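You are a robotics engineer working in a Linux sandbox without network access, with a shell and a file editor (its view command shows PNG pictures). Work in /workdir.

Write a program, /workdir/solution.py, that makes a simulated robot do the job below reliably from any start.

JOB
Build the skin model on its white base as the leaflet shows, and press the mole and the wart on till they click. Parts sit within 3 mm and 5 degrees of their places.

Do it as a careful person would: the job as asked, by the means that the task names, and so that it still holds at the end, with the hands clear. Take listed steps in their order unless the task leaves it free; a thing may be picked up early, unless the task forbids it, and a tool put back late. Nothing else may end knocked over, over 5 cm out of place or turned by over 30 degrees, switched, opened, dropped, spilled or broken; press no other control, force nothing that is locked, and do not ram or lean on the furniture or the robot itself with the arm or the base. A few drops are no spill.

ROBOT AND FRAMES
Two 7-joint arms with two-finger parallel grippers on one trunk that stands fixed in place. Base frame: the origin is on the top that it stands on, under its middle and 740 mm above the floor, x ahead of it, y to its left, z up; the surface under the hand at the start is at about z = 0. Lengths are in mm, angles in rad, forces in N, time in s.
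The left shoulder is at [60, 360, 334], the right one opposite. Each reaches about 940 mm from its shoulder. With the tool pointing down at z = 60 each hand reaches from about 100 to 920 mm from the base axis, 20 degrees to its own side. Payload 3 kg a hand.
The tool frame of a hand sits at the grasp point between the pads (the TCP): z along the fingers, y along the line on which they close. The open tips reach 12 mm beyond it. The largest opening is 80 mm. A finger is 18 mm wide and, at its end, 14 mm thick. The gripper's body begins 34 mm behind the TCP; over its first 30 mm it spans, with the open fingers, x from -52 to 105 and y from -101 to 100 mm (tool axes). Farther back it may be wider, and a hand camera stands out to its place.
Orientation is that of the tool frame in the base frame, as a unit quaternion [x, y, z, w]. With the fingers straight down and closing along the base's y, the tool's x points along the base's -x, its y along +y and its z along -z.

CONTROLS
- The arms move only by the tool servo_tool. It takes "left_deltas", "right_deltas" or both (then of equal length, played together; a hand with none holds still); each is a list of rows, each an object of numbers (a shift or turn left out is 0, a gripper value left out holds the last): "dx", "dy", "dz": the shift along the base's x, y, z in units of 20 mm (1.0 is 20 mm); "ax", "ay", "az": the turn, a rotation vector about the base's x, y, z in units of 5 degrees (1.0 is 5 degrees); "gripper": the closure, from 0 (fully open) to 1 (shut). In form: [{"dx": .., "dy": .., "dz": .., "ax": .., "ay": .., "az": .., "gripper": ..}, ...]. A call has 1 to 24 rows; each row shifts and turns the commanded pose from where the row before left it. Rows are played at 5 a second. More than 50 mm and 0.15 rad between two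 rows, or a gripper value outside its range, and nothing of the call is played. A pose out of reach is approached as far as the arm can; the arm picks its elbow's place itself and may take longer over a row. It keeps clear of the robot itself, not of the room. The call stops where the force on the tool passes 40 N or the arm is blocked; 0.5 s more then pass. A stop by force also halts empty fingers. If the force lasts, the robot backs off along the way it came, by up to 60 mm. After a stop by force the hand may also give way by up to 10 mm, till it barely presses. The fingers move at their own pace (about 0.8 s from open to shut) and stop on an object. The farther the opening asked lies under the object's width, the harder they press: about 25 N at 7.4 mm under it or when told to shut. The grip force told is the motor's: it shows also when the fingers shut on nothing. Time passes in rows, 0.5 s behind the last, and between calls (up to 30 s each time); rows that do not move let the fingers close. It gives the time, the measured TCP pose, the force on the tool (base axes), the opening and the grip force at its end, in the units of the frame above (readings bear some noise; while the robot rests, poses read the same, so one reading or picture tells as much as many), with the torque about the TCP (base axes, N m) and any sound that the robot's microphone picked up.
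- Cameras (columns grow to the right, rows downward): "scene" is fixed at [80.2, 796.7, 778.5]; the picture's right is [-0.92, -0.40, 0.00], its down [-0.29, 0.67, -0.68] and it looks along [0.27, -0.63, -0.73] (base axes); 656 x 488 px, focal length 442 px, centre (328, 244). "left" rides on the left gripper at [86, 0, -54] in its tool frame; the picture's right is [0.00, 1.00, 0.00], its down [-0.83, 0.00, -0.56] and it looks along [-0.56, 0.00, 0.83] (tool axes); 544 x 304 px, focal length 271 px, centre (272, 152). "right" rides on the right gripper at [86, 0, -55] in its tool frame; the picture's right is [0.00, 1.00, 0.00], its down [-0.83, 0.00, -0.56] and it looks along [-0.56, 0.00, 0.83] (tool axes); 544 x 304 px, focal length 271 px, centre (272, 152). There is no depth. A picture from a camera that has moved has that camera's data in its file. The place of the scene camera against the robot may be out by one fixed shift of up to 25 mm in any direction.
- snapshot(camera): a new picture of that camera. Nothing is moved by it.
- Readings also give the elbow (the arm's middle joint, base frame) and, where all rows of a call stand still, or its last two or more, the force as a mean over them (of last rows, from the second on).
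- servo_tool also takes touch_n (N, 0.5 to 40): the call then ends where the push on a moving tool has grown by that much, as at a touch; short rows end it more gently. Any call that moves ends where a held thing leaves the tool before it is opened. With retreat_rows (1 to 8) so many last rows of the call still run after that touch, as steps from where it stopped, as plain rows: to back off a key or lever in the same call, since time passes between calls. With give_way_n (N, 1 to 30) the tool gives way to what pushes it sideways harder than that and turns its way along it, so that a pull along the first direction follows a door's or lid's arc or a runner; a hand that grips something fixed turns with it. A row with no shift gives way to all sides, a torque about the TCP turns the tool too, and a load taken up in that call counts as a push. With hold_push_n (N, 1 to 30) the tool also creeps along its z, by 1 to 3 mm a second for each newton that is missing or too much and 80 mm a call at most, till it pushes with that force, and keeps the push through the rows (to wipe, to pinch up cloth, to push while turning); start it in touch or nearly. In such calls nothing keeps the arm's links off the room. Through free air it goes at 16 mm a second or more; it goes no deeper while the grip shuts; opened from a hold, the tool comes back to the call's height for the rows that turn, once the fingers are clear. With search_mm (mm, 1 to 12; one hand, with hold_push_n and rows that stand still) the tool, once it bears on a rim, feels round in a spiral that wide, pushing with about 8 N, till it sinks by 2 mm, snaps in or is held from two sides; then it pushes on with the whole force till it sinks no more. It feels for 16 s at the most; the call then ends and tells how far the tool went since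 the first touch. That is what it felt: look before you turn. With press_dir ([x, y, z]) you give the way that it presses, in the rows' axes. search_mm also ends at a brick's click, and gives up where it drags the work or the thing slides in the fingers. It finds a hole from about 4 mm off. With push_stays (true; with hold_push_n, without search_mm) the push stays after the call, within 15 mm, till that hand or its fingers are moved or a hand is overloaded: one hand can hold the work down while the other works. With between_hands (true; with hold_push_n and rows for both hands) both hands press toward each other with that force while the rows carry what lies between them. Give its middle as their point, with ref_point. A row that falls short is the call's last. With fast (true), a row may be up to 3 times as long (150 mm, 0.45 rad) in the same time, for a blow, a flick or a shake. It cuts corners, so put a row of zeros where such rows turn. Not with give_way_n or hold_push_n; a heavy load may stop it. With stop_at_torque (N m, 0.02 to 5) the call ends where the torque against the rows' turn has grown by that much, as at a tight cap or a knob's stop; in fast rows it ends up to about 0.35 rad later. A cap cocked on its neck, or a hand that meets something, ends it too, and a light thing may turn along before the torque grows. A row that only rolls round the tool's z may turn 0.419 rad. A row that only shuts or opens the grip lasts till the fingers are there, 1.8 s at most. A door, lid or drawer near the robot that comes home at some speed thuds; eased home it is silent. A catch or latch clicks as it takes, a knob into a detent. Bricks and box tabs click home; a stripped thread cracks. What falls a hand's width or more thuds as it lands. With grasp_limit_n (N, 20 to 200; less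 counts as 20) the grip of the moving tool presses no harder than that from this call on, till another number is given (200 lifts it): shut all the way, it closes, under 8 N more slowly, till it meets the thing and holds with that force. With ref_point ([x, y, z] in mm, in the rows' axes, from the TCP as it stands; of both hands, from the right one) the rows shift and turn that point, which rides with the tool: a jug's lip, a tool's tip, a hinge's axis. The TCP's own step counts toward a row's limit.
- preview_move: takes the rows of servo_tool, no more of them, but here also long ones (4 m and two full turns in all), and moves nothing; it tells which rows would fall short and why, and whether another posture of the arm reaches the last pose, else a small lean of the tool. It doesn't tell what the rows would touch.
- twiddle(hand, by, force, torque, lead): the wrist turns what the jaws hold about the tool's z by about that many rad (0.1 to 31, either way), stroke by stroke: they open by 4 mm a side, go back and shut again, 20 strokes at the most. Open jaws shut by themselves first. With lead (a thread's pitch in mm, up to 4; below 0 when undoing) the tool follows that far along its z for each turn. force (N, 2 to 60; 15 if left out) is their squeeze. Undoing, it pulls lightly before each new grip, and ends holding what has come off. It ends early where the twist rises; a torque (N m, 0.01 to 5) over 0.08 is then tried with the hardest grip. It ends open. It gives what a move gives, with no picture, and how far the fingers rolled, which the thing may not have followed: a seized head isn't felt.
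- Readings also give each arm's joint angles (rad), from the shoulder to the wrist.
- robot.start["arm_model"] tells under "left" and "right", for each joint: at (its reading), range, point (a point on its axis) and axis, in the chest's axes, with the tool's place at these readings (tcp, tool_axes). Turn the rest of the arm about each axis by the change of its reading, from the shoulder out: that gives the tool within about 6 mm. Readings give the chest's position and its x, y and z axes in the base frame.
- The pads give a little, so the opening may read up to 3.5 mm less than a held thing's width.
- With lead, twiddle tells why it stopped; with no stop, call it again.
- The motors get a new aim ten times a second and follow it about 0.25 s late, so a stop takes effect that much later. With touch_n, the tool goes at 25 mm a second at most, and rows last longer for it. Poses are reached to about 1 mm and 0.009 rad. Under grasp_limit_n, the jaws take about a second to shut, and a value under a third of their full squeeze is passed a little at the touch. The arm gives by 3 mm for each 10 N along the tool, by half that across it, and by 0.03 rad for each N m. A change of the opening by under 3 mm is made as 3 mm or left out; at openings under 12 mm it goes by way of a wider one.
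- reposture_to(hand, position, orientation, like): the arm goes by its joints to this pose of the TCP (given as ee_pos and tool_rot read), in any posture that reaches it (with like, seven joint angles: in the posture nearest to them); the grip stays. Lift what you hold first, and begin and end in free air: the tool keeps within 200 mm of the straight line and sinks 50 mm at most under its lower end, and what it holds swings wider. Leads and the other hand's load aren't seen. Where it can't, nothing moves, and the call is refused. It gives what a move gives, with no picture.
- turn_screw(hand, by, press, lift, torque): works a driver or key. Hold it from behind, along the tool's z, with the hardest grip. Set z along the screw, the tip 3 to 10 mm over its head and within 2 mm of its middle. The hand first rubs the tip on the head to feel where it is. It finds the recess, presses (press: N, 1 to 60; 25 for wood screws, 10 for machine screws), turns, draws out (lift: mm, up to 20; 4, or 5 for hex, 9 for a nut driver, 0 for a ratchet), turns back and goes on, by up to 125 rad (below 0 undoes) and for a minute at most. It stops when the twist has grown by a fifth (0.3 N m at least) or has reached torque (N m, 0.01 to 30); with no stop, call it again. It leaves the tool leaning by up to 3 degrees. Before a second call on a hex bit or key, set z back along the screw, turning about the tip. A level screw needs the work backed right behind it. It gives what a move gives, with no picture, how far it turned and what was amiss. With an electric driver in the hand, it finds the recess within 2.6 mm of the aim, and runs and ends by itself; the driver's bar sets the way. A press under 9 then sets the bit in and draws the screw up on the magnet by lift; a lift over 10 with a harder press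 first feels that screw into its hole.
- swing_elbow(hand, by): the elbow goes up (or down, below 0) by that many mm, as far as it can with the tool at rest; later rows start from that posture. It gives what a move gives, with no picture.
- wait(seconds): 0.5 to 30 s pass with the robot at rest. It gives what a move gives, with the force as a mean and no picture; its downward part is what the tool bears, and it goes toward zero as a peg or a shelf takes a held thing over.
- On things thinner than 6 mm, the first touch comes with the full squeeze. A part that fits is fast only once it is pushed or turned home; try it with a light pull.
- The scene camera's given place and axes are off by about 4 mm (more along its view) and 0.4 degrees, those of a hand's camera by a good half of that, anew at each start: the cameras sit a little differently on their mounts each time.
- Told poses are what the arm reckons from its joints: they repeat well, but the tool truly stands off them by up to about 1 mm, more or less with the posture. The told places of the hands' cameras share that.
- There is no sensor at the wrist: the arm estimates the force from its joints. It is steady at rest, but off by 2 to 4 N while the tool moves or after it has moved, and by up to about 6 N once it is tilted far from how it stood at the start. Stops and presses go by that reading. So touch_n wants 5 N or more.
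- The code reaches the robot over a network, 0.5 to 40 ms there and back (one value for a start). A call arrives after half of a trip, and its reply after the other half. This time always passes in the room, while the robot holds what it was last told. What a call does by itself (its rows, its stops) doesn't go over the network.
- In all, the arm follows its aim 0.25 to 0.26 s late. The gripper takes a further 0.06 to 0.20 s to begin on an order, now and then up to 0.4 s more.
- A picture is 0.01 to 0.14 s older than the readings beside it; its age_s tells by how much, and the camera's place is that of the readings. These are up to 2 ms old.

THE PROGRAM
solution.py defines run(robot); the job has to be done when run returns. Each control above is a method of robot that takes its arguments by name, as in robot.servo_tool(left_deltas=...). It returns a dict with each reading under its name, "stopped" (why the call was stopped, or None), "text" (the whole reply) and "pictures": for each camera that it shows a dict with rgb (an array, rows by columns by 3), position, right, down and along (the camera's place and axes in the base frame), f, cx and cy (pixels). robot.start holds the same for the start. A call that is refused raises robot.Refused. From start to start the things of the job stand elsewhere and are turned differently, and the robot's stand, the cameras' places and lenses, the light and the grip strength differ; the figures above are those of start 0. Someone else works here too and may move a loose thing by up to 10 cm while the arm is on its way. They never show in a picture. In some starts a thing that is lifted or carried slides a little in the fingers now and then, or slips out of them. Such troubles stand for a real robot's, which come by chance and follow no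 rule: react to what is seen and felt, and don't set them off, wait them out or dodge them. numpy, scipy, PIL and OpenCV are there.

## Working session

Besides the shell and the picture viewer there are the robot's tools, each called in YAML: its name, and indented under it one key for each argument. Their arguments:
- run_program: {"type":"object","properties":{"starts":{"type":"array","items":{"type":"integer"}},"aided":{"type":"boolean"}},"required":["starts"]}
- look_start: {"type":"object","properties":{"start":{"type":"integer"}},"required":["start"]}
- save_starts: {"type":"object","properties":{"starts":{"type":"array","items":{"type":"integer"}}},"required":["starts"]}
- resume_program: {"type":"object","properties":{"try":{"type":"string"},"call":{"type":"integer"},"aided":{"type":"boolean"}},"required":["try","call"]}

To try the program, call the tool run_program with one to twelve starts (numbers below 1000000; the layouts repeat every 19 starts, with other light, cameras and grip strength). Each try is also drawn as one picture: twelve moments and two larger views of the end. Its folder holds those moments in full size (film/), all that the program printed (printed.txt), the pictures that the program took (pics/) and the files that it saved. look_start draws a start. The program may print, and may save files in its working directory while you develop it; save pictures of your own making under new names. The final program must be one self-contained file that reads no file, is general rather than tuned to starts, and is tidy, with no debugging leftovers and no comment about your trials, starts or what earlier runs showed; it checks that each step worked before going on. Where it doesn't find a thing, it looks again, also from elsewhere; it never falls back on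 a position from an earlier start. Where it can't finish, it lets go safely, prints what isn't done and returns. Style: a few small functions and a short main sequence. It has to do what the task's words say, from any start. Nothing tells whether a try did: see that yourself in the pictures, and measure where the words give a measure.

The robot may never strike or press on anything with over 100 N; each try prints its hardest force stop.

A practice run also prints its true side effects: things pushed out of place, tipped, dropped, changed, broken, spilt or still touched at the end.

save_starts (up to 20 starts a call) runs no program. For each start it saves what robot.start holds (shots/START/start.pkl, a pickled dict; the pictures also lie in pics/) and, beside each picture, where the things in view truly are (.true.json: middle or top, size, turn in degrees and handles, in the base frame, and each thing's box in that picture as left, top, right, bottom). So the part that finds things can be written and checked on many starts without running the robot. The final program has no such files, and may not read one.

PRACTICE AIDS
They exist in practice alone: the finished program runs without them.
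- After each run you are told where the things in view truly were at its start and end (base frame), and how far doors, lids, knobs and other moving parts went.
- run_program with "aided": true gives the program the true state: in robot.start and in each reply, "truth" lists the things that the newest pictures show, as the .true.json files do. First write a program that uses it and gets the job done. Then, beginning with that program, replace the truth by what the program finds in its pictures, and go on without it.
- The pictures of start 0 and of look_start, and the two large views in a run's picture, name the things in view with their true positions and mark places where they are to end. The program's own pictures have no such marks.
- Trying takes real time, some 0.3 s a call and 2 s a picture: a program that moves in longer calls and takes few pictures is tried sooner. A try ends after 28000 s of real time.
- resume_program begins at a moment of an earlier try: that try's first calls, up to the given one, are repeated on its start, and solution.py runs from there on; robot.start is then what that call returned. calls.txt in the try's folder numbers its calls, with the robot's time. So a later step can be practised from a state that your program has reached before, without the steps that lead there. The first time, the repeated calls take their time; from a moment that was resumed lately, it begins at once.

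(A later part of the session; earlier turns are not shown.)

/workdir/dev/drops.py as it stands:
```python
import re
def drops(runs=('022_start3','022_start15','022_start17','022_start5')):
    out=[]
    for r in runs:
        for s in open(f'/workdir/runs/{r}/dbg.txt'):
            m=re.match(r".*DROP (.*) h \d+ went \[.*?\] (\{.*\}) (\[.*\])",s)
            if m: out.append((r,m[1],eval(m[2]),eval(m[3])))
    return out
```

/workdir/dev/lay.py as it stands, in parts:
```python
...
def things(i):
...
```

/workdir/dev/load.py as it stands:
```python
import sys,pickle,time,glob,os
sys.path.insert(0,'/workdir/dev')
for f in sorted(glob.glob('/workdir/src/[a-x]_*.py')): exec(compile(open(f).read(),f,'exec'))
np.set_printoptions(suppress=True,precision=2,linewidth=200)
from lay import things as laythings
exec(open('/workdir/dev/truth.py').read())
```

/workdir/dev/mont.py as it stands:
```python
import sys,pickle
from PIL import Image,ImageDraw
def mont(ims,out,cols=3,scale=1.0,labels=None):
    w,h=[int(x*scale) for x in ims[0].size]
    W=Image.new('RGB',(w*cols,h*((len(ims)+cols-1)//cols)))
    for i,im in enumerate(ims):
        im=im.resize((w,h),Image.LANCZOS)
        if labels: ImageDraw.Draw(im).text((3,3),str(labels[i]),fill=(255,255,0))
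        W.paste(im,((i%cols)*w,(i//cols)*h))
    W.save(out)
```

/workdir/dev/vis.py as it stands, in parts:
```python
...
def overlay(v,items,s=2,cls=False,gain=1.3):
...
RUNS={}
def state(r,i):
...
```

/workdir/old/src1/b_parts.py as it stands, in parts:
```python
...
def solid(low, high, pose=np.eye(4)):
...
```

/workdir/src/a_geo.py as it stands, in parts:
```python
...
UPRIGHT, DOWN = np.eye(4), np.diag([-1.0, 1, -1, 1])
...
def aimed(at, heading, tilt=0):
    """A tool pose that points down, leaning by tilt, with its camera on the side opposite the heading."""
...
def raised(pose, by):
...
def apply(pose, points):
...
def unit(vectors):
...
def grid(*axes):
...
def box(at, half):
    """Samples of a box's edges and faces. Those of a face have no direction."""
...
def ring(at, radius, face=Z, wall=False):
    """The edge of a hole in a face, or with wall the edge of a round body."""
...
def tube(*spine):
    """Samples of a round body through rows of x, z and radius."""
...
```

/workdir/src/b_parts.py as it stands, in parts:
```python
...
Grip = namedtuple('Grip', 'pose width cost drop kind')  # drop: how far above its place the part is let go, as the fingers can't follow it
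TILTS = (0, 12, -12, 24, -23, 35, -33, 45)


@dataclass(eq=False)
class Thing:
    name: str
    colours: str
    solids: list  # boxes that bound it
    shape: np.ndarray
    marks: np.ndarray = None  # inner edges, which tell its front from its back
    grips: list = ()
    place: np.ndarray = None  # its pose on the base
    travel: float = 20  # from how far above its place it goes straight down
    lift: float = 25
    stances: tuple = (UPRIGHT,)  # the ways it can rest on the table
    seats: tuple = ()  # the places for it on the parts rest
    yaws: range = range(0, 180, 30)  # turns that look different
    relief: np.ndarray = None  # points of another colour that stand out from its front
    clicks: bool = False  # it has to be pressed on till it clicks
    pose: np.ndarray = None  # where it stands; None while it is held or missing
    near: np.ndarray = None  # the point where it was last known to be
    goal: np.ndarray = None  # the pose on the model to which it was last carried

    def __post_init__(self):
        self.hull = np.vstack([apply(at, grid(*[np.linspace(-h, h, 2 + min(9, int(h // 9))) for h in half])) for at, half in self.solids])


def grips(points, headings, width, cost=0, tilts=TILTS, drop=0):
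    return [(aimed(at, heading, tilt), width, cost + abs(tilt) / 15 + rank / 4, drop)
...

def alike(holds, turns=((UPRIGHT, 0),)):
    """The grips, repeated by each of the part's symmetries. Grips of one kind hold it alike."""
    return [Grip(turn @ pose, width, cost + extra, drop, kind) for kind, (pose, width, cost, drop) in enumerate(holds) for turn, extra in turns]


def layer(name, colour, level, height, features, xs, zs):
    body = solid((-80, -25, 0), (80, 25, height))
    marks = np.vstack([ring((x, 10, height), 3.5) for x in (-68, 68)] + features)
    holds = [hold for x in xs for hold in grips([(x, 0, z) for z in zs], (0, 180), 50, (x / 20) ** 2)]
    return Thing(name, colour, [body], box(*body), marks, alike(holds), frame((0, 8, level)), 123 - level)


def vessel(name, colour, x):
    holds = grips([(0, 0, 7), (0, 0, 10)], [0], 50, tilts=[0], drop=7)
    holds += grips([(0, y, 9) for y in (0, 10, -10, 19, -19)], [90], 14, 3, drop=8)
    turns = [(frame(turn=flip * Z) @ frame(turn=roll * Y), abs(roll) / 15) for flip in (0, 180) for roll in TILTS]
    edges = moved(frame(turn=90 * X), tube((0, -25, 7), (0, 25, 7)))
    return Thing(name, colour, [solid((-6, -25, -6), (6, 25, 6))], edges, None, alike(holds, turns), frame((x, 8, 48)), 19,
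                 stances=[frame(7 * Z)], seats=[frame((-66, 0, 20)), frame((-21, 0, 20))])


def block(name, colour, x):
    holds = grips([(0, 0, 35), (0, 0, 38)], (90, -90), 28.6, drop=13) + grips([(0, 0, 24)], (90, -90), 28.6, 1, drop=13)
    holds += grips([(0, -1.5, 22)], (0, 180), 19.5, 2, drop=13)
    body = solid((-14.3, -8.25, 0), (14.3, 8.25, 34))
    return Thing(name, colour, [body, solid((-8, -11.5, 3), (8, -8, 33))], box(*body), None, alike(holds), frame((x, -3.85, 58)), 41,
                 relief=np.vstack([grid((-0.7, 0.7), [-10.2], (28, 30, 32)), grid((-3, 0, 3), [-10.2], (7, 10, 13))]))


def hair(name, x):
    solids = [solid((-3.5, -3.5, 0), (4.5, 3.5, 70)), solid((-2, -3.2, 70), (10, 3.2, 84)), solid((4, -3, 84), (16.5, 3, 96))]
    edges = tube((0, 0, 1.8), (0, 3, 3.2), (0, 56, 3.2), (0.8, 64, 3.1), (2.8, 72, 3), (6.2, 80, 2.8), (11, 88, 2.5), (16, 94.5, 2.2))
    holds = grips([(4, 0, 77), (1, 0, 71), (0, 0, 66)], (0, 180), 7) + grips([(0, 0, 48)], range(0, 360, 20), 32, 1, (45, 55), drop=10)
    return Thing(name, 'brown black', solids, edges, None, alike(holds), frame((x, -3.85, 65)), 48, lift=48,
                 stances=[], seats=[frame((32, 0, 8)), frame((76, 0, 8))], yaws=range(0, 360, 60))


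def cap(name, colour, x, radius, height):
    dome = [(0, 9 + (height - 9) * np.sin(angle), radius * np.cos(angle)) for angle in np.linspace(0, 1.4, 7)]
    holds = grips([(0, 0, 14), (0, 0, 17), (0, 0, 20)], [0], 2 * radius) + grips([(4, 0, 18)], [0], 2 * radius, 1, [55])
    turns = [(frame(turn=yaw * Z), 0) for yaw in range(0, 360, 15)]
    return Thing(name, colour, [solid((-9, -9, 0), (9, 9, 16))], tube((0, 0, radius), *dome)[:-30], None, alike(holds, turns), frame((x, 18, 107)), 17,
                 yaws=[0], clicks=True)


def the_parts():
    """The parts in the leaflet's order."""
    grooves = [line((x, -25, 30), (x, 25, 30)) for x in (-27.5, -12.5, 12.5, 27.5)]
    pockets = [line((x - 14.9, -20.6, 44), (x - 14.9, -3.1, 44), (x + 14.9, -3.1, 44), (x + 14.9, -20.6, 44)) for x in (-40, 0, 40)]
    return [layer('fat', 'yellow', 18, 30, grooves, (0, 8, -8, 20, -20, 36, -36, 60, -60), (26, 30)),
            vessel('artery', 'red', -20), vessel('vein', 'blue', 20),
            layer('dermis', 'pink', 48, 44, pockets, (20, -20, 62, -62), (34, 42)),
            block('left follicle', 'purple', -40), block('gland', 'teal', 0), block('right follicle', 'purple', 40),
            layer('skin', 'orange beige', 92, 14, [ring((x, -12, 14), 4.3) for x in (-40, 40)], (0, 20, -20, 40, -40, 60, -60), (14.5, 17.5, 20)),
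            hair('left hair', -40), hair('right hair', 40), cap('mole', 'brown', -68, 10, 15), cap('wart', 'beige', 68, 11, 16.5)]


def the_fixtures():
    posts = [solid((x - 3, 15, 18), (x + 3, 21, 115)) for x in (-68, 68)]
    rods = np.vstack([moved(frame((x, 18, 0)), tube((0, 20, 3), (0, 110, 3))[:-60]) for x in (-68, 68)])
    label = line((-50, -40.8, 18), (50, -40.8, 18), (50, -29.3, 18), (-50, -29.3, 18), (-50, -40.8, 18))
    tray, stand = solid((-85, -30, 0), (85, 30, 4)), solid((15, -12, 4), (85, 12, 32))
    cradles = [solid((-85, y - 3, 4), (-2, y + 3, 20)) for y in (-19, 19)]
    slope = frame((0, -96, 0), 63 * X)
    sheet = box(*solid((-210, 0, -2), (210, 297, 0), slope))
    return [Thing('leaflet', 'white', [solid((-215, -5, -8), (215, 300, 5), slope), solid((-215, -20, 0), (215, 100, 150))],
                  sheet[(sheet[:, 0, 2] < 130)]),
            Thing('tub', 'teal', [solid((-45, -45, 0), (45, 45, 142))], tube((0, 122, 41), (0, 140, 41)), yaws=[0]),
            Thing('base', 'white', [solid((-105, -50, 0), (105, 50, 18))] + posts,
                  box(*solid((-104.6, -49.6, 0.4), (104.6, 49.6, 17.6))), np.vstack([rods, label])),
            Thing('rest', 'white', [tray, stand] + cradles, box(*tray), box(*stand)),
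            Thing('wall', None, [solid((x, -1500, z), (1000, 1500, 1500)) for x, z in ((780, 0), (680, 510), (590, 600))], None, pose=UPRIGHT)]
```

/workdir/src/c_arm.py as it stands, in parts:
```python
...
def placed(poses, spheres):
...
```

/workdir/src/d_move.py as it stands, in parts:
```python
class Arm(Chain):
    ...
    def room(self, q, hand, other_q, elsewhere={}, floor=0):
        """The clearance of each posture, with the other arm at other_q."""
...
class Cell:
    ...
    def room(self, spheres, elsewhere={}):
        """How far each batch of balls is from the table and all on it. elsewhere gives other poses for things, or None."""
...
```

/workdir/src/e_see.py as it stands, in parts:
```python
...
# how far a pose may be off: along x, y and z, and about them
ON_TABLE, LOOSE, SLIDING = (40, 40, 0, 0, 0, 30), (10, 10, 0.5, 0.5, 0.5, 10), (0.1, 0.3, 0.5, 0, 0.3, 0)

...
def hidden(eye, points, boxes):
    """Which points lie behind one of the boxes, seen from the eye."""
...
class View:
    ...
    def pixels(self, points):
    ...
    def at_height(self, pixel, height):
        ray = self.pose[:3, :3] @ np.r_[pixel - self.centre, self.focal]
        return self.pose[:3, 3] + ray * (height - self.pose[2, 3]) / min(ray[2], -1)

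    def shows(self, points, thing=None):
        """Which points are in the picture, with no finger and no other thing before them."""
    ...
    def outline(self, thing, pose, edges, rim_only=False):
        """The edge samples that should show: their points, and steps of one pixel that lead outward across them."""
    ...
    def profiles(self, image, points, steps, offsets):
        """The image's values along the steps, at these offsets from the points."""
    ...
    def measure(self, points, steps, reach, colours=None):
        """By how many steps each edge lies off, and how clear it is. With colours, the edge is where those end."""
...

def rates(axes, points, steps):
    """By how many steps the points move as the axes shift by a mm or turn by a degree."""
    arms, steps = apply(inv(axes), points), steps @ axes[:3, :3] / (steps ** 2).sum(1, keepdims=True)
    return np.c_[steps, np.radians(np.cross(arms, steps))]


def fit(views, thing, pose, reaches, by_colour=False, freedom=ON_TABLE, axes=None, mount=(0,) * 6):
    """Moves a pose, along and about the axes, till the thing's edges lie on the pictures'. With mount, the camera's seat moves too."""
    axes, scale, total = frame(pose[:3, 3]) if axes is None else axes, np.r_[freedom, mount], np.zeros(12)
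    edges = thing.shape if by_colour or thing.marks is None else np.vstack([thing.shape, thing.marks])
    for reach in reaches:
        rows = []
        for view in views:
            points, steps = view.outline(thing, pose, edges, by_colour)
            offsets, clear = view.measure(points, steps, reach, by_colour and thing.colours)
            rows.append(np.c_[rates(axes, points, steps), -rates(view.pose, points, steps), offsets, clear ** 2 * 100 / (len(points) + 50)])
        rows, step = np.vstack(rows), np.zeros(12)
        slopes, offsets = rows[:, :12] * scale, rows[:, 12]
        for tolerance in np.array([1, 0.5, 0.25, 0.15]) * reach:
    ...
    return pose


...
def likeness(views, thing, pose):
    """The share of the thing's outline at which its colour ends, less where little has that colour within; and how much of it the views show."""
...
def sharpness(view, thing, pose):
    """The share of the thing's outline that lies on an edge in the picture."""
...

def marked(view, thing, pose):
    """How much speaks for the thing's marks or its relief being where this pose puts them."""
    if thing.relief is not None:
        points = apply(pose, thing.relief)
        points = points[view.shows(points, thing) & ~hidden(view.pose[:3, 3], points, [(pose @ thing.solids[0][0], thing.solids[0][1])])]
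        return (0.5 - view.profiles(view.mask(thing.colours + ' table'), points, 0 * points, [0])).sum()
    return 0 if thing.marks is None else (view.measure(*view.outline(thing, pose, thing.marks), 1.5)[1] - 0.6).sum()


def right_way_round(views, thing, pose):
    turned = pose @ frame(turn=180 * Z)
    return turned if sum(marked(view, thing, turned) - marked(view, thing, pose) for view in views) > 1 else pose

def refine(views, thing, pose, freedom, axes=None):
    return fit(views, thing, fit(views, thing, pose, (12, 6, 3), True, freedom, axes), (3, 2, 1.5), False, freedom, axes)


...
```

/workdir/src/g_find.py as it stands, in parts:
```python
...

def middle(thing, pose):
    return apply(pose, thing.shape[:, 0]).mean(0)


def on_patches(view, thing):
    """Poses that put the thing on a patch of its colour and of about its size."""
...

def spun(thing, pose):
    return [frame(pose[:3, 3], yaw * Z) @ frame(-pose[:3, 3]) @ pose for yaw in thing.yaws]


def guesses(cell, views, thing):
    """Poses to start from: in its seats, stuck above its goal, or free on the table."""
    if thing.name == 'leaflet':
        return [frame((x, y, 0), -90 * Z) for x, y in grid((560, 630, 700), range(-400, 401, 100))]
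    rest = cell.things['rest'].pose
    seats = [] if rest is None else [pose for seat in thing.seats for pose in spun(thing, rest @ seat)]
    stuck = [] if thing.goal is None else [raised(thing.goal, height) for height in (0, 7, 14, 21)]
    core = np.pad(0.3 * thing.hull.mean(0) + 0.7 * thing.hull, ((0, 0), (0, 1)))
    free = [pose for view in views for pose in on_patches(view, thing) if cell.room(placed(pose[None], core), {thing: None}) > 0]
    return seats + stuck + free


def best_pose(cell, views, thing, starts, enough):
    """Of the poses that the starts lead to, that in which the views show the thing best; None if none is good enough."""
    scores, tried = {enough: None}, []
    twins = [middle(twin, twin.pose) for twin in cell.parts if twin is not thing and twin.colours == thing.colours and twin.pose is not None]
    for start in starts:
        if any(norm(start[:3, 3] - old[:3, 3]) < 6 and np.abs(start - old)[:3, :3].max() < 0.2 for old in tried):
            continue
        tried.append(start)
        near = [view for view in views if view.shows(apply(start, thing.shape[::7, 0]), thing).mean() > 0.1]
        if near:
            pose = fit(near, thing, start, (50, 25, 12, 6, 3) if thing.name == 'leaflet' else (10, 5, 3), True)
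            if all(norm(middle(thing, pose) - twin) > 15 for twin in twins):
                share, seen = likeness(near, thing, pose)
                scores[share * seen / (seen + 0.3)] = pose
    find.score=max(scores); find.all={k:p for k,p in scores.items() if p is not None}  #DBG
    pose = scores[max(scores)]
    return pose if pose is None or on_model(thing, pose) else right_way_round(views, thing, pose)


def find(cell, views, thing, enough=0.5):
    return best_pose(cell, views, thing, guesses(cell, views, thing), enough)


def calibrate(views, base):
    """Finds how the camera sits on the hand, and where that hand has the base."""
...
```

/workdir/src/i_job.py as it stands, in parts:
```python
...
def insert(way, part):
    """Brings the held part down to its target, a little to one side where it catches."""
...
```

```bash
cd /workdir && python - <<'EOF'
p='src/b_parts.py'; s=open(p).read()
def rep(a,b,n=1):
    global s
    assert s.count(a)>=1,a
    s=s.replace(a,b)
rep("""    stances: tuple = (UPRIGHT,)  # the ways it can rest on the table
    seats: tuple = ()  # the places for it on the parts rest
    yaws: range = range(0, 180, 30)  # turns that look different
""","""    stances: tuple = (0 * Z,)  # the ways it can rest on the table, the best first; given as turns, kept as poses
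    turning: list = ()  # grips by which it can be turned from one stance to another
    seats: tuple = ()  # the places for it on the parts rest
    round: bool = False  # it looks the same at any turn about its z
""")
rep("""    goal: np.ndarray = None  # the pose on the model to which it was last carried
""","""    goal: np.ndarray = None  # the pose on the model to which it was last carried
    upset: bool = False  # it has fallen, so it may lie anyhow
""")
rep("""for h in half])) for at, half in self.solids])
""","""for h in half])) for at, half in self.solids])
        points = np.vstack([self.hull, self.shape[:, 0]])
        self.stances = [raised(frame(turn=turn), -apply(frame(turn=turn), points)[:, 2].min()) for turn in self.stances]
""")
rep("""def alike(holds, turns=((UPRIGHT, 0),)):
    \"\"\"The grips, repeated by each of the part's symmetries. Grips of one kind hold it alike.\"\"\"
    return [Grip(turn @ pose, width, cost + extra, drop, kind) for kind, (pose, width, cost, drop) in enumerate(holds) for turn, extra in turns]
""","""def edge_grips(low, high, turns):
    \"\"\"Grips that slant over the edges of a box: over both top edges that lie along y, after each of these turns.\"\"\"
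    centre, holds = np.add(low, high) / 2, []
    for turn in (frame(centre, turn) for turn in turns):
        size = np.abs(np.subtract(high, low) @ turn[:3, :3])
        x, _, z = size / 2 - np.minimum(size - 18, np.maximum(8, size / 2 - 20))
        holds += [(turn @ aimed((side * x, 0, z), 0, side * tilt) @ frame(turn=flip * Z), size[1], 2 + abs(tilt - 45) / 30, 0)
                  for side, flip, tilt in grid((1, -1), (0, 180), (0, 15, 27, 33, 38, 45, 52, 57, 63, 75, 90))]
    return holds


def alike(holds, turns=((UPRIGHT, 0),)):
    \"\"\"The grips, repeated by each of the part's symmetries. Grips of one kind hold it alike.\"\"\"
    return [Grip(turn @ pose, width, cost + extra, drop, pose.tobytes()) for pose, width, cost, drop in holds for turn, extra in turns]
""")
rep("""    marks = np.vstack([ring((x, 10, height), 3.5) for x in (-68, 68)] + features)
""","""    marks = np.vstack([hole((x, 10), 3.5, height) for x in (-68, 68)] + features)
""")
rep("""frame((0, 8, level)), 123 - level)
""","""frame((0, 8, level)), 123 - level, stances=FACES,
                 turning=alike(edge_grips((-80, -25, 0), (80, 25, height), (0 * X, 180 * X, 90 * X, -90 * X))))
""")
rep("""def layer(""","""def hole(at, radius, height):
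    return np.vstack([ring((*at, height), radius), ring((*at, 0), radius, -Z)])


def layer(""")
rep("stances=[frame(7 * Z)], seats=[frame((-66, 0, 20)), frame((-21, 0, 20))])",
    "seats=[frame((-66, 0, 20)), frame((-21, 0, 20))])")
rep("def block(name, colour, x):","def block(name, colour, x, relief, marks=None):")
rep("""box(*body), None, alike(holds), frame((x, -3.85, 58)), 41,
                 relief=np.vstack([grid((-0.7, 0.7), [-10.2], (28, 30, 32)), grid((-3, 0, 3), [-10.2], (7, 10, 13))]))""",
"""box(*body), marks, alike(holds), frame((x, -3.85, 58)), 41,
                 stances=FACES, turning=alike(edge_grips((-14.3, -11.5, 0), (14.3, 8.25, 34), turns)), relief=np.insert(relief, 1, -10.2, 1))""")
rep("""    body = solid((-14.3, -8.25, 0), (14.3, 8.25, 34))
""","""    body, turns = solid((-14.3, -8.25, 0), (14.3, 8.25, 34)), (0 * X, 180 * X, 90 * Z, 180 * unit(X + Y), 90 * X, -90 * X)
""")
rep("solid((-3.5, -3.5, 0), (4.5, 3.5, 70))","solid((-3.5, -3.2, 0), (4.5, 3.2, 70))")
rep("""(45, 55), drop=10)
""","""(45, 55), drop=10)
    for side, flip, tilt, z in grid((1, -1), (0, 180), (0, 12, 24, 35), (38, 46, 54)):
        holds.append((frame(z * Z, 90 * side * X) @ aimed((0, 0, 10.4 + tilt / 7 - tilt ** 2 / 700), 90 * side, tilt) @ frame(turn=flip * Z), 7, 4 + tilt / 20, 10))
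""")
rep("stances=[], seats=[frame((32, 0, 8)), frame((76, 0, 8))], yaws=range(0, 360, 60))","stances=(90 * X, -90 * X), seats=[frame((32, 0, 8)), frame((76, 0, 8))])")
rep("""*dome)[:-30], None, alike(holds, turns), frame((x, 18, 107)), 17,
                 yaws=[0], clicks=True)""","""*dome)[:-30], ring(0, 3.3, -Z), alike(holds, turns),
                 frame((x, 18, 107)), 17, stances=(0 * Y, 90 * Y, 180 * Y), round=True, clicks=True,
                 turning=alike(edge_grips((-radius, -radius, 0), (radius, radius, 16), (0 * Y, 180 * Y)), turns))""")
rep("""block('left follicle', 'purple', -40), block('gland', 'teal', 0), block('right follicle', 'purple', 40),""",
    """block('left follicle', 'purple', -40, *follicle), block('gland', 'teal', 0, gland), block('right follicle', 'purple', 40, *follicle),""")
rep("[ring((x, -12, 14), 4.3) for x in (-40, 40)]","pores")
rep("""    return [layer('fat'""","""    pores = [hole((-40, -12), 4.3, 14), hole((40, -12), 4.3, 14), ring((0, -12, 14), 2)]
    follicle = np.vstack([grid((-6.5, 0, 6.5), (23, 26, 29)), grid((-2, 2), (6, 9, 12))]), ring(34 * Z, 4)
    gland = np.vstack([grid([0], (28, 30, 32)), grid((-4.5, 0, 4.5), (7, 9, 11, 13))])
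    return [layer('fat'""")
rep("tube((0, 122, 41), (0, 140, 41)), yaws=[0])","tube((0, 122, 41), (0, 140, 41)), round=True)")
rep("((780, 0), (680, 510), (590, 600))], None, pose=UPRIGHT)","((780, 0), (680, 510), (590, 600))], sheet[:0], pose=UPRIGHT)")
rep("TILTS = (0, 12, -12, 24, -23, 35, -33, 45)\n","TILTS = (0, 12, -12, 24, -23, 35, -33, 45)\nFACES = (0 * X, 90 * Y, -90 * Y, 90 * X, -90 * X, 180 * X)\n")
open(p,'w').write(s)

p='src/e_see.py'; s=open(p).read()
rep(s[s.index('def marked('):s.index('def refine(')],'''def marked(view, thing, pose):
    """How much speaks for the thing's marks and its relief being where this pose puts them."""
    evidence = 0 if thing.marks is None else (view.measure(*view.outline(thing, pose, thing.marks), 1.5)[1] - 0.6).sum()
    if thing.relief is not None:
        points = apply(pose, thing.relief)
        points = points[view.shows(points, thing) & ~hidden(view.pose[:3, 3], points, [(pose @ thing.solids[0][0], thing.solids[0][1])])]
        evidence += 2 * (0.5 - view.profiles(view.mask(thing.colours + ' table'), points, 0 * points, [0])).sum()
    return evidence


''')
rep("ON_TABLE, LOOSE, SLIDING = (40, 40, 0, 0, 0, 30), (10, 10, 0.5, 0.5, 0.5, 10), (0.1, 0.3, 0.5, 0, 0.3, 0)",
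    "ON_TABLE, SEATED, ANYHOW, SLIDING = (40, 40, 0, 0, 0, 30), (10, 10, 0.5, 0.5, 0.5, 10), (20, 20, 10, 8, 8, 20), (0.1, 0.3, 0.5, 0, 0.3, 0)")
rep("frame(pose[:3, 3]) if axes is None","frame(middle(thing, pose)) if axes is None")
rep("def rates(",'''def middle(thing, pose):
    return apply(pose, thing.shape[:, 0]).mean(0)


def rates(''')
rep("return self.pose[:3, 3] + ray * (height - self.pose[2, 3]) / min(ray[2], -1)","return self.pose[:3, 3] + np.multiply.outer(height - self.pose[2, 3], ray) / min(ray[2], -1)")
open(p,'w').write(s)

p='src/g_find.py'; s=open(p).read()
rep(s[s.index('def middle('):s.index('def calibrate(')],'''def spun(thing, pose):
    """The pose at each of the turns on the spot that look different."""
    centre = pose[:3, 3] if abs(pose[2, 2]) > 0.9 else middle(thing, pose)
    return [frame(centre, yaw * Z) @ frame(-centre) @ pose for yaw in range(0, 1 if thing.round and abs(pose[2, 2]) > 0.9 else 360, 30)]


def patches(view, thing):
    """The area and a middle pixel of each patch of the thing's colour. Unless it is upset, only of those with the table round them."""
    mask = cv2.morphologyEx(np.uint8(view.mask(thing.colours) > 0.5), cv2.MORPH_OPEN, np.ones((3, 3)))
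    count, labels, stats, centres = cv2.connectedComponentsWithStats(mask)
    around = (cv2.dilate(np.uint16(labels), np.ones((15, 15))) * (1 - mask)).ravel()
    on_table = (np.bincount(around, view.mask('table').ravel() - 0.25, count) > 0) | (thing.name == 'tub') | thing.upset
    return [(stats[i, 4], centres[i]) for i in range(1, count) if on_table[i] and stats[i, 4] > 25]


def agreed_point(views, view, pixel, thing):
    """The point on a pixel's ray at which the other views show the thing's colour most."""
    points = view.at_height(pixel, np.arange(3, 130, 2))
    votes = sum(other.profiles(cv2.GaussianBlur(other.mask(thing.colours), (0, 0), 3), points, 0 * points, [0]).ravel() * other.shows(points, thing)
                for other in views if other is not view)
    return np.average(points, 0, (votes + 1e-3) ** 8 * np.ones(len(points)))


def on_patches(views, view, thing):
    """Poses that put the thing on a patch of its colour and of about its size: on the table, or, if it is upset, above it as well."""
    for area, pixel in patches(view, thing):
        above = [agreed_point(views, view, pixel, thing)] if thing.upset else []
        for stance in thing.stances if thing.upset else thing.stances[:1]:
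            inner = middle(thing, stance)
            for point in [view.at_height(pixel, inner[2])] + [point for point in above if point[2] > inner[2] + 3]:
                full = cv2.contourArea(cv2.convexHull(np.float32(view.pixels(apply(stance, thing.shape[::5, 0]) - inner + point))))
                if 0.2 * full < area < 2 * full and -50 < point[0] < 800 and abs(point[1]) < 900 and view.shows(point[None], thing)[0]:
                    yield from spun(thing, frame(point - inner) @ stance)


def on_model(part, pose):
    return part.goal is not None and norm((part.goal - pose)[:2, 3]) < 15


def guesses(cell, views, thing):
    """Poses to start from: in its seats, stuck above its goal, or free."""
    if thing.name == 'leaflet':
        return [frame((x, y, 0), -90 * Z) for x, y in grid((560, 630, 700), range(-400, 401, 100))]
    rest = cell.things['rest'].pose
    seats = [] if rest is None else [pose for seat in thing.seats for pose in spun(thing, rest @ seat)]
    stuck = [] if thing.goal is None else [raised(thing.goal, height) for height in (0, 7, 14, 21)]
    core = np.pad(0.4 * thing.hull.mean(0) + 0.6 * thing.hull, ((0, 0), (0, 1)))
    free = [pose for view in views for pose in on_patches(views, view, thing) if cell.room(placed(pose[None], core), {thing: None}) > 0]
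    return seats + stuck + free


def leeway(thing, pose):
    return ON_TABLE if apply(pose, thing.shape[:, 0])[:, 2].min() < 1.2 and any(norm(pose[2] - stance[2]) < 0.01 for stance in thing.stances) else ANYHOW if thing.upset else SEATED


def distinct(poses):
    kept = []
    for pose in poses:
        if not any(norm(pose[:3, 3] - old[:3, 3]) < 6 and np.abs(pose - old)[:3, :3].max() < 0.2 for old in kept):
            kept.append(pose)
    return kept


def merit(views, thing, pose):
    return sum(sharpness(view, thing, pose) + marked(view, thing, pose) / 100 for view in views) / len(views) + likeness(views, thing, pose)[0]


def best_pose(cell, views, thing, starts, enough):
    """Of the poses that the starts lead to, that in which the views show the thing best; None if none is good enough."""
    twins = [middle(twin, twin.pose) for twin in cell.parts if twin is not thing and twin.colours == thing.colours and twin.pose is not None]
    found = []
    for start in distinct(starts):
        near = [view for view in views if view.shows(apply(start, thing.shape[::7, 0]), thing).mean() > 0.1]
        if near:
            pose = fit(near, thing, start, (50, 25, 12, 6, 3) if thing.name == 'leaflet' else (10, 5, 3), True, leeway(thing, start))
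            if all(norm(middle(thing, pose) - twin) > 15 for twin in twins):
                share, seen = likeness(near, thing, pose)
                found.append((share * seen / (seen + 0.3), pose))
    found.sort(key=lambda entry: -entry[0])
    find.score=found[0][0] if found else 0; find.n=len(found)  #DBG
    rivals = [refine(views, thing, pose, leeway(thing, pose)) for pose in distinct(pose for score, pose in found if score > max(enough, found[0][0] - 0.2))]
    find.all=rivals  #DBG
    return max(rivals, key=lambda pose: merit(views, thing, pose), default=None)


def find(cell, views, thing, enough=0.5):
    return best_pose(cell, views, thing, guesses(cell, views, thing), enough)


''')
open(p,'w').write(s)
EOF
cat > dev/t13.py <<'EOF'
# stance recognition on the drop pictures
exec(open('/workdir/dev/vis.py').read()); from drops import drops
np.set_printoptions(suppress=True,precision=1,linewidth=200)
keys=sys.argv[1].split(','); far=int(sys.argv[2]); ims=[];lab=[]
for r,name,t,ii in drops(*([sys.argv[3].split(',')] if len(sys.argv)>3 else [])):
    if not any(k in name for k in keys): continue
    if far: ii=[i-3 for i in ii]
    views=[state(r,i)[1] for i in ii]; cell=RUNS[r][0]; th=cell.things[name]; th.upset=True; t0=time.time()
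    P=find(cell,views,th,0.35)
    if P is None: print(r[9:],ii[0],name,'NONE %.2f'%find.score); continue
    def d(p): return 'up%s z%.0f m%.2f(s%.2f k%.0f l%.2f)'%(p[2,:3].round(1),middle(th,p)[2],merit(views,th,p),np.mean([sharpness(v,th,p) for v in views]),np.mean([marked(v,th,p) for v in views]),likeness(views,th,p)[0])
    R=sorted(find.all,key=lambda p:-merit(views,th,p)); o=[p for p in R if norm((p-P)[:3,:3 if not th.round and 'ei' not in name and 'rt' not in name else 3][:,2 if th.round else slice(None)])>0.5]
    c=apply(P,(th.hull.min(0)+th.hull.max(0))[None]/2)[0]
    print(r[9:],ii[0],name[-6:],'t%d'%t['tilt'],c-t['centre'],d(P),'|',d(o[0]) if o else '',find.n,len(R),'%.0fs'%(time.time()-t0),flush=True)
    for v in views:
        crop=int(25+np.ptp(th.hull,axis=0).max()*.55); s=2 if crop<60 else 1; u=np.clip(v.pixels(c[None])[0],crop,np.array([544,304])-crop)*s
        im=overlay(v,[(th,P)],s); 
        if th.relief is not None:
            a=np.array(im); 
            for x,y in ((v.pixels(apply(P,th.relief))+.5)*s).astype(int): a[max(0,y-1):y+1,max(0,x-1):x+1]=(255,0,0)
            im=Image.fromarray(a)
        ims.append(im.crop((int(u[0]-crop*s),int(u[1]-crop*s),int(u[0]+crop*s),int(u[1]+crop*s))).resize((170,170))); lab.append(f'{r[9:]} {ii[0]}')
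mont(ims,'/workdir/v/m.png',9,1,lab)
EOF
export OMP_NUM_THREADS=1; python dev/t13.py foll,gland 0
```

```text
3 89 llicle t90 [-1.4 -0.7  0.3] up[-1.  0.  0.] z14 m1.85(s0.81 k8 l0.96) | up[1. 0. 0.] z14 m1.75(s0.81 k-4 l0.97) 132 4 3s
3 101 gland t0 [ 1.1 -1.   0. ] up[0. 0. 1.] z17 m1.43(s0.69 k-0 l0.74) | up[ 0.  0. -1.] z17 m1.40(s0.69 k-3 l0.74) 312 12 6s
3 113 llicle t90 [-0.  -0.6  0.3] up[-0.  -1.   0.1] z9 m2.09(s0.92 k18 l0.99) | up[0.  1.  0.1] z9 m1.95(s0.92 k4 l0.99) 300 4 6s
15 79 llicle t90 [-0.  -0.6  0.3] up[-1.  0.  0.] z14 m1.80(s0.73 k10 l0.97) | up[1. 0. 0.] z14 m1.75(s0.76 k2 l0.97) 224 8 5s
15 91 gland t90 [ 0.8 -0.4  0.1] up[-0.  1.  0.] z12 m1.90(s0.91 k-0 l0.99) | up[ 0.  1. -0.] z12 m1.90(s0.91 k-1 l0.99) 108 6 3s
15 103 llicle t90 [ 0.5 -0.1  0.7] up[0. 1. 0.] z12 m1.93(s0.92 k2 l0.99) | up[-0.  1.  0.] z13 m1.89(s0.92 k-2 l0.99) 84 4 2s
17 89 llicle t0 [ 0.  -0.7  0. ] up[-0. -0.  1.] z17 m1.94(s0.83 k16 l0.95) | up[ 0. -0. -1.] z17 m1.82(s0.83 k4 l0.95) 288 4 6s
17 101 gland t90 [ 0.1 -0.6 -0.1] up[ 0. -1.  0.] z8 m1.93(s0.89 k10 l0.94) | up[-0.  1.  0.] z8 m1.82(s0.86 k-0 l0.96) 204 4 4s
17 113 llicle t90 [-0.3  1.1  0.5] up[-1. -0.  0.] z14 m1.88(s0.87 k8 l0.93) | up[1. 0. 0.] z14 m1.72(s0.87 k-8 l0.93) 204 4 3s
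5 89 llicle t90 [-1.8  0.3 -0.8] up[-0.  1. -0.] z11 m1.86(s0.83 k7 l0.96) | up[-0.  1. -0.] z11 m1.85(s0.86 k2 l0.98) 108 4 2s
5 101 gland t90 [0.1 0.5 0.2] up[ 0.  1. -0.] z12 m1.86(s0.92 k-0 l0.94) | up[-0.  1.  0.] z12 m1.86(s0.92 k-0 l0.94) 96 4 2s
5 113 llicle t90 [-0.8  0.3 -0.1] up[ 0. -1.  0.] z8 m1.78(s0.72 k14 l0.91) | up[ 0.  1. -0.] z7 m1.74(s0.78 k0 l0.95) 312 4 6s
```

View /workdir/v/m.png

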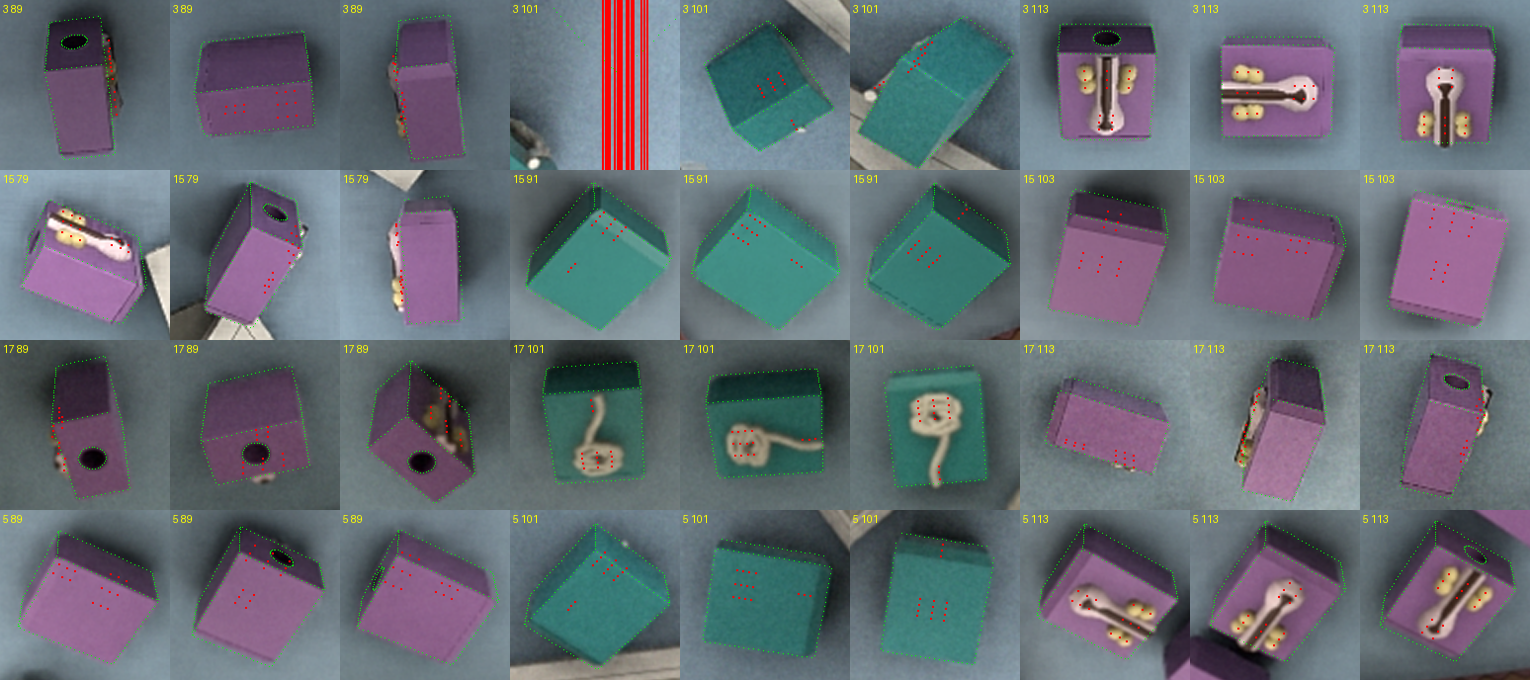

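```bash
cd /workdir && export OMP_NUM_THREADS=1; (python dev/t13.py mole,wart,hair 0 > /tmp/a.txt; ) & python dev/t13.py fat,dermis,skin,artery,vein 0 > /tmp/b.txt; wait; cat /tmp/a.txt /tmp/b.txt | cut -c1-170
```

```text
3 137 t hair t90 [-0.4  0.5  0.2] up[ 0. -1.  0.] z3 m1.99(s1.00 k0 l0.99) |  91 1 3s
3 149 t hair t90 [  88.3 -134.2    1. ] up[-0.1 -1.   0. ] z5 m2.00(s1.00 k0 l1.00) | up[0. 1. 0.] z3 m1.90(s0.90 k0 l1.00) 167 6 6s
3 161 mole t0 [ 3. -1.  2.] up[-1.  0.  0.] z10 m1.49(s0.64 k-2 l0.87) | up[0. 0. 1.] z9 m1.47(s0.53 k0 l0.94) 42 14 1s
3 173 wart t85 [ 0.2 -0.6 -0. ] up[-1.  0.  0.] z11 m1.90(s0.87 k3 l0.99) | up[-1.  0.  0.] z11 m1.62(s0.76 k-3 l0.90) 30 8 1s
15 127 t hair t90 [0.7 0.6 0.2] up[ 0. -1.  0.] z3 m1.99(s0.99 k0 l1.00) |  122 1 4s
15 139 t hair t90 [26.9 23.7  0.2] up[ 0. -1.  0.] z3 m1.56(s0.81 k0 l0.76) | up[0.1 1.  0.3] z61 m0.94(s0.43 k0 l0.51) 115 2 3s
15 151 mole t0 [0.2 0.6 0. ] up[0. 0. 1.] z9 m1.60(s0.62 k0 l0.98) | up[-1.  0.  0.] z10 m1.50(s0.61 k0 l0.88) 14 12 1s
15 163 wart t180 [-0.   0.4  0.3] up[-0.  0. -1.] z6 m2.01(s0.91 k12 l0.98) | up[-1.  0.  0.] z11 m1.73(s0.83 k-1 l0.91) 15 9 1s
17 137 t hair t90 [0.3 0.6 0.2] up[ 0. -1.  0.] z3 m1.95(s0.96 k0 l0.99) |  93 1 3s
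17 149 t hair t90 [ 0.3 -0.4  0.2] up[ 0. -1.  0.] z3 m1.95(s0.97 k0 l0.99) |  56 1 2s
17 161 mole t180 [-0.2 -0.3  0. ] up[-0.  0. -1.] z7 m1.82(s0.71 k12 l0.99) | up[-1.  0.  0.] z10 m1.47(s0.62 k-4 l0.89) 16 9 1s
17 173 wart t0 [ 0.2  0.5 -0. ] up[0. 0. 1.] z10 m1.97(s0.97 k0 l1.00) | up[-1.  0.  0.] z11 m1.63(s0.75 k2 l0.85) 14 11 1s
5 137 t hair t90 [-0.3  0.4  0.2] up[0. 1. 0.] z3 m1.98(s0.98 k0 l1.00) | up[ 0. -1.  0.] z3 m1.59(s0.81 k0 l0.78) 126 2 4s
5 149 t hair t90 [-46.5 -30.8   0.4] up[-0.8  0.6  0.1] z6 m1.91(s0.98 k0 l0.93) | up[0. 1. 0.] z3 m1.86(s0.94 k0 l0.92) 218 4 8s
5 161 mole t0 [1.  0.3 0. ] up[0. 0. 1.] z9 m1.56(s0.56 k0 l1.00) | up[-1.  0.  0.] z10 m1.29(s0.53 k-4 l0.79) 53 11 1s
5 173 wart t180 [-0.1  0.6  0.3] up[-0.  0. -1.] z6 m2.03(s0.92 k12 l0.98) | up[-1.  0.  0.] z11 m1.82(s0.86 k-0 l0.96) 29 9 1s
3 41 fat t0 [ 0.  -0.6  0. ] up[0. 0. 1.] z15 m2.73(s0.97 k78 l0.99) | up[0. 0. 1.] z15 m2.21(s0.97 k26 l0.99) 240 4 8s
3 53 artery t16 [-0.6 -0.6 -0. ] up[0. 0. 1.] z7 m1.97(s1.00 k0 l0.97) | up[0. 0. 1.] z7 m1.97(s1.00 k0 l0.97) 36 2 1s
3 65 vein t6 [-0.5 -0.7 -0. ] up[0. 0. 1.] z7 m1.99(s0.99 k0 l1.00) | up[0. 0. 1.] z7 m1.99(s0.99 k0 l1.00) 12 2 0s
3 77 dermis t0 [ 0.1 -0.2  1. ] up[ 0. -0.  1.] z23 m2.63(s0.95 k77 l0.92) | up[-0. -0. -1.] z23 m2.11(s0.95 k24 l0.92) 288 12 10s
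3 125 skin t0 [ 0.2 -0.6  0.7] up[ 0. -0.  1.] z8 m2.35(s0.81 k60 l0.94) | up[-0.  0. -1.] z8 m2.23(s0.81 k48 l0.94) 288 8 9s
15 31 fat t0 [0.3 0.3 0. ] up[0. 0. 1.] z15 m2.69(s0.99 k71 l0.99) | up[ 0.  0. -1.] z15 m2.19(s0.96 k24 l0.99) 288 4 9s
15 43 artery t10 [ 0.5 -0.4 -0. ] up[0. 0. 1.] z7 m1.97(s0.99 k0 l0.98) | up[0. 0. 1.] z7 m1.97(s0.99 k0 l0.98) 24 2 1s
15 55 vein t44 [ 0.4 -0.3 -0. ] up[0. 0. 1.] z7 m1.91(s0.91 k0 l1.00) | up[0. 0. 1.] z7 m1.91(s0.91 k0 l1.00) 36 2 1s
15 67 dermis t0 [-0.8 -0.1  0. ] up[0. 0. 1.] z22 m2.59(s0.95 k77 l0.88) | up[ 0.  0. -1.] z22 m2.06(s0.95 k24 l0.88) 312 8 10s
15 115 skin t0 [0.8 0.3 1.2] up[ 0. -0.  1.] z8 m2.48(s0.96 k60 l0.92) | up[-0. -0. -1.] z8 m2.36(s0.96 k48 l0.92) 264 8 8s
17 41 fat t0 [ 0.1 -0.   0. ] up[0. 0. 1.] z15 m2.67(s0.97 k72 l0.98) | up[ 0.  0. -1.] z15 m2.20(s0.97 k24 l0.98) 240 4 7s
17 53 artery t59 [-0.2 -0.8 -0. ] up[0. 0. 1.] z7 m1.95(s0.97 k0 l0.98) | up[0. 0. 1.] z7 m1.95(s0.97 k0 l0.98) 36 2 1s
17 65 vein t73 [-0.4  0.2 -0. ] up[0. 0. 1.] z7 m2.00(s1.00 k0 l1.00) | up[0. 0. 1.] z7 m2.00(s1.00 k0 l1.00) 28 2 1s
17 77 dermis t0 [-0.  -0.2  0. ] up[0. 0. 1.] z22 m2.60(s0.92 k77 l0.91) | up[ 0.  0. -1.] z22 m2.08(s0.92 k24 l0.92) 216 8 6s
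17 125 skin t0 [ 0.4 -0.2  0. ] up[0. 0. 1.] z7 m2.49(s0.89 k60 l1.00) | up[ 0.  0. -1.] z7 m2.37(s0.89 k48 l1.00) 264 4 6s
5 41 fat t0 [-1.9  0.1 -0.5] up[-0. -0.  1.] z14 m2.73(s0.96 k78 l0.99) | up[ 0. -0. -1.] z15 m2.19(s0.96 k24 l0.99) 240 4 7s
5 53 artery t126 [-0.8  0.9 -0. ] up[0. 0. 1.] z7 m1.74(s0.89 k0 l0.85) | up[0. 0. 1.] z7 m1.74(s0.89 k0 l0.85) 36 2 1s
5 65 vein t9 [ 0.6 -0.4 -0. ] up[0. 0. 1.] z7 m1.99(s0.99 k0 l1.00) | up[0. 0. 1.] z7 m1.99(s0.99 k0 l1.00) 36 2 1s
5 77 dermis t0 [-0.8  2.1  0.3] up[-0. -0.  1.] z22 m2.62(s0.93 k76 l0.92) | up[ 0. -0. -1.] z22 m2.10(s0.94 k24 l0.92) 216 8 7s
5 125 skin t0 [-2.   0.2  0. ] up[0. 0. 1.] z7 m2.51(s0.99 k60 l0.92) | up[ 0.  0. -1.] z7 m2.39(s0.99 k48 l0.92) 336 4 9s
```

```bash
cd /workdir && grep -E "#(99|100|101|102) " runs/022_start3/dbg.txt | cut -c1-200; sed -n '345,352p' runs/022_start3/calls.txt | cut -c1-260
```

```text
345 558.6 s snapshot
346 560.3 s reposture_to
347 560.3 s snapshot
348 562.1 s reposture_to
349 563.9 s reposture_to
350 563.9 s snapshot
351 566.8 s reposture_to
352 569.6 s reposture_to
```

```bash
cd /workdir && export OMP_NUM_THREADS=1; cat > /tmp/x.py <<'EOF'
exec(open('/workdir/dev/vis.py').read())
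for i in range(98,104):
    cell,v=state('022_start3',i); print(i,v.log['hand'],v.log['pose'][:3,3],v.log['pose'][:3,2],v.pixels(np.array([[539,111,17.]])),v.log['q'],[t['centre'] for t in v.log['truth'] if 'gland' in t['name']], v.log['pic'].get('age_s'))
ims=[]
from drops import drops
for r,name,t,ii in drops():
    if name!='mole' or t['tilt']: continue
    views=[state(r,i)[1] for i in ii]; cell=RUNS[r][0]; th=cell.things[name]; P=refine(views,th,frame(np.array(t['centre'])*(1,1,0)),ON_TABLE)
    for v in views:
      for c in 0,1:
        u=v.pixels(middle(th,P)[None])[0]*4; ims.append(overlay(v,[(th,P)],4,c,2).crop((int(u[0]-110),int(u[1]-110),int(u[0]+110),int(u[1]+110))))
mont(ims,'/workdir/v/m.png',6,1)
EOF
python /tmp/x.py
```

```text
98 right [487.9 101.2 218.4] [ 0. -0. -1.] [[220.01  93.39]] [ 0.81  0.36  0.02  1.88 -0.01  0.9  -0.61] [[514.0, 204.0, 17.0]] 0.038
99 right [401.1 211.7 219.1] [-0. -0. -1.] [[204.09 191.55]] [ 1.04  0.47 -0.01  1.71  0.    0.96  1.16] [[514.0, 204.0, 17.0]] 0.017
100 right [518.9 197.5 239.6] [ 0.34 -0.04 -0.94] [[343.94 114.08]] [ 1.    0.54 -0.08  1.6  -0.35  0.86 -1.87] [[514.0, 204.0, 17.0]] 0.04
101 right [520.5 196.2 103.4] [-0. -0. -1.] [[345.4   -7.59]] [ 0.9   0.81 -0.03  1.45  0.03  0.88 -1.34] [[529.0, 148.0, 17.0]] 0.027
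102 right [522.  210.2 104.1] [-0. -0. -1.] [[392.98 195.17]] [ 0.85  0.85  0.05  1.38 -0.05  0.92 -2.86] [[539.0, 111.0, 17.0]] 0.021
103 right [506.5 197.7 103.3] [ 0. -0. -1.] [[110.29 102.04]] [ 0.89  0.79  0.01  1.49 -0.01  0.86  0.27] [[539.0, 111.0, 17.0]] 0.03
```

View /workdir/v/m.png

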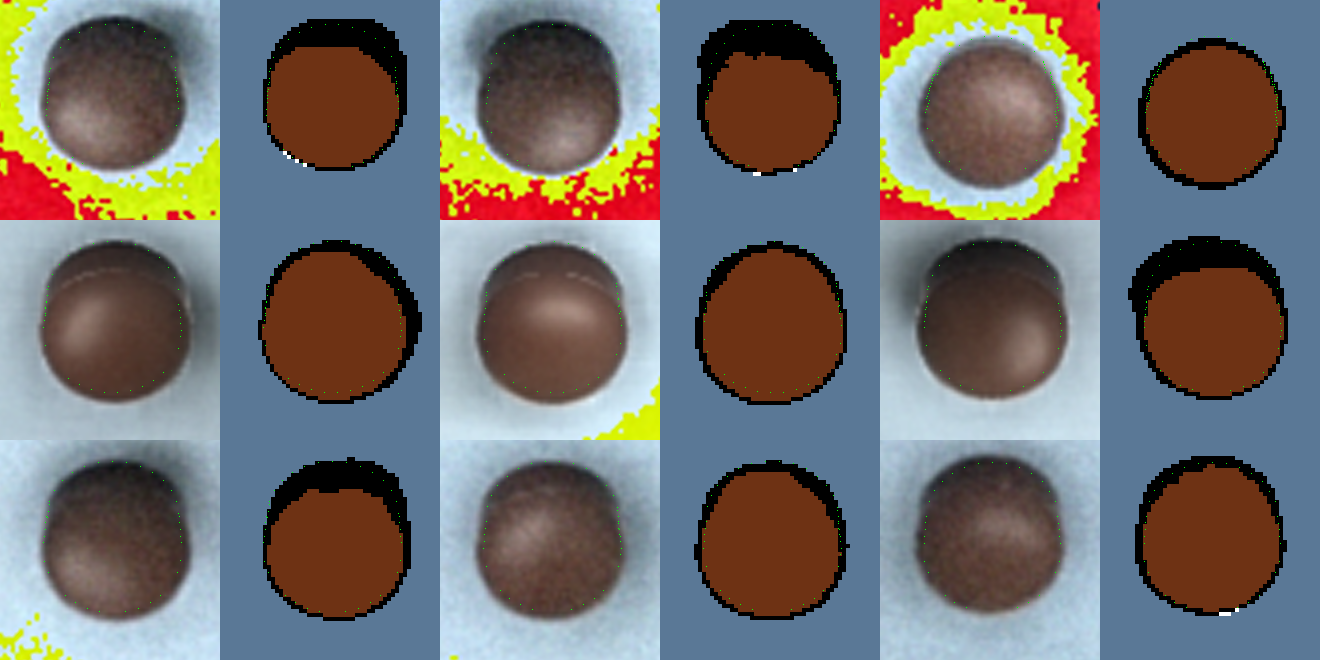

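```bash
cd /workdir && export OMP_NUM_THREADS=1; cat > /tmp/x.py <<'EOF'
exec(open('/workdir/dev/vis.py').read())
from drops import drops
D=[]
for r,name,t,ii in drops():
    if name not in('mole','wart'): continue
    views=[state(r,i)[1] for i in ii]; cell=RUNS[r][0]; th=cell.things[name]; th.upset=True
    st=[p for s in th.stances if abs(s[2,2]-np.cos(np.radians(t['tilt'])))<.3 for p in spun(th,frame(np.array(t['centre'])*(1,1,0)-middle(th,s)*(1,1,0))@s)]
    D.append((name,t['tilt'],views,th,best_pose(cell,views,th,st,.3)))
for name in 'mole','wart':
  res=[]
  for R,w,H in product((10,10.5,11),(8,9,10,11),(15,16,17)):
    dome=[(0,w+(H-w)*np.sin(a),R*np.cos(a)) for a in np.linspace(0,1.4,7)]; e=[]
    for n,tilt,views,th,P in D:
        if n!=name: continue
        th.shape=tube((0,0,R),*dome)[:-30]; Q=fit(views,th,P,(3,2,1.5))
        o,c=np.concatenate([v.measure(*v.outline(th,Q,th.shape,True),2.5) for v in views],1); e.append(np.average(np.abs(o),weights=c))
    res.append((round(np.mean(e),2),R,w,H,np.round(e,2)))
  for r in sorted(res,key=lambda r:r[0])[:4]: print(name,r)
EOF
python /tmp/x.py
```

```text
mole (np.float64(0.44), 10.5, 10, 16, array([0.51, 0.48, 0.45, 0.32]))
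mole (np.float64(0.44), 10.5, 11, 15, array([0.52, 0.41, 0.45, 0.37]))
mole (np.float64(0.44), 11, 8, 17, array([0.35, 0.65, 0.43, 0.34]))
mole (np.float64(0.45), 10.5, 9, 17, array([0.51, 0.55, 0.41, 0.34]))
wart (np.float64(0.58), 11, 9, 17, array([0.68, 0.51, 0.47, 0.65]))
wart (np.float64(0.59), 11, 10, 17, array([0.67, 0.62, 0.42, 0.64]))
wart (np.float64(0.6), 11, 9, 16, array([0.73, 0.5 , 0.47, 0.68]))
wart (np.float64(0.6), 11, 10, 16, array([0.75, 0.58, 0.43, 0.65]))
```

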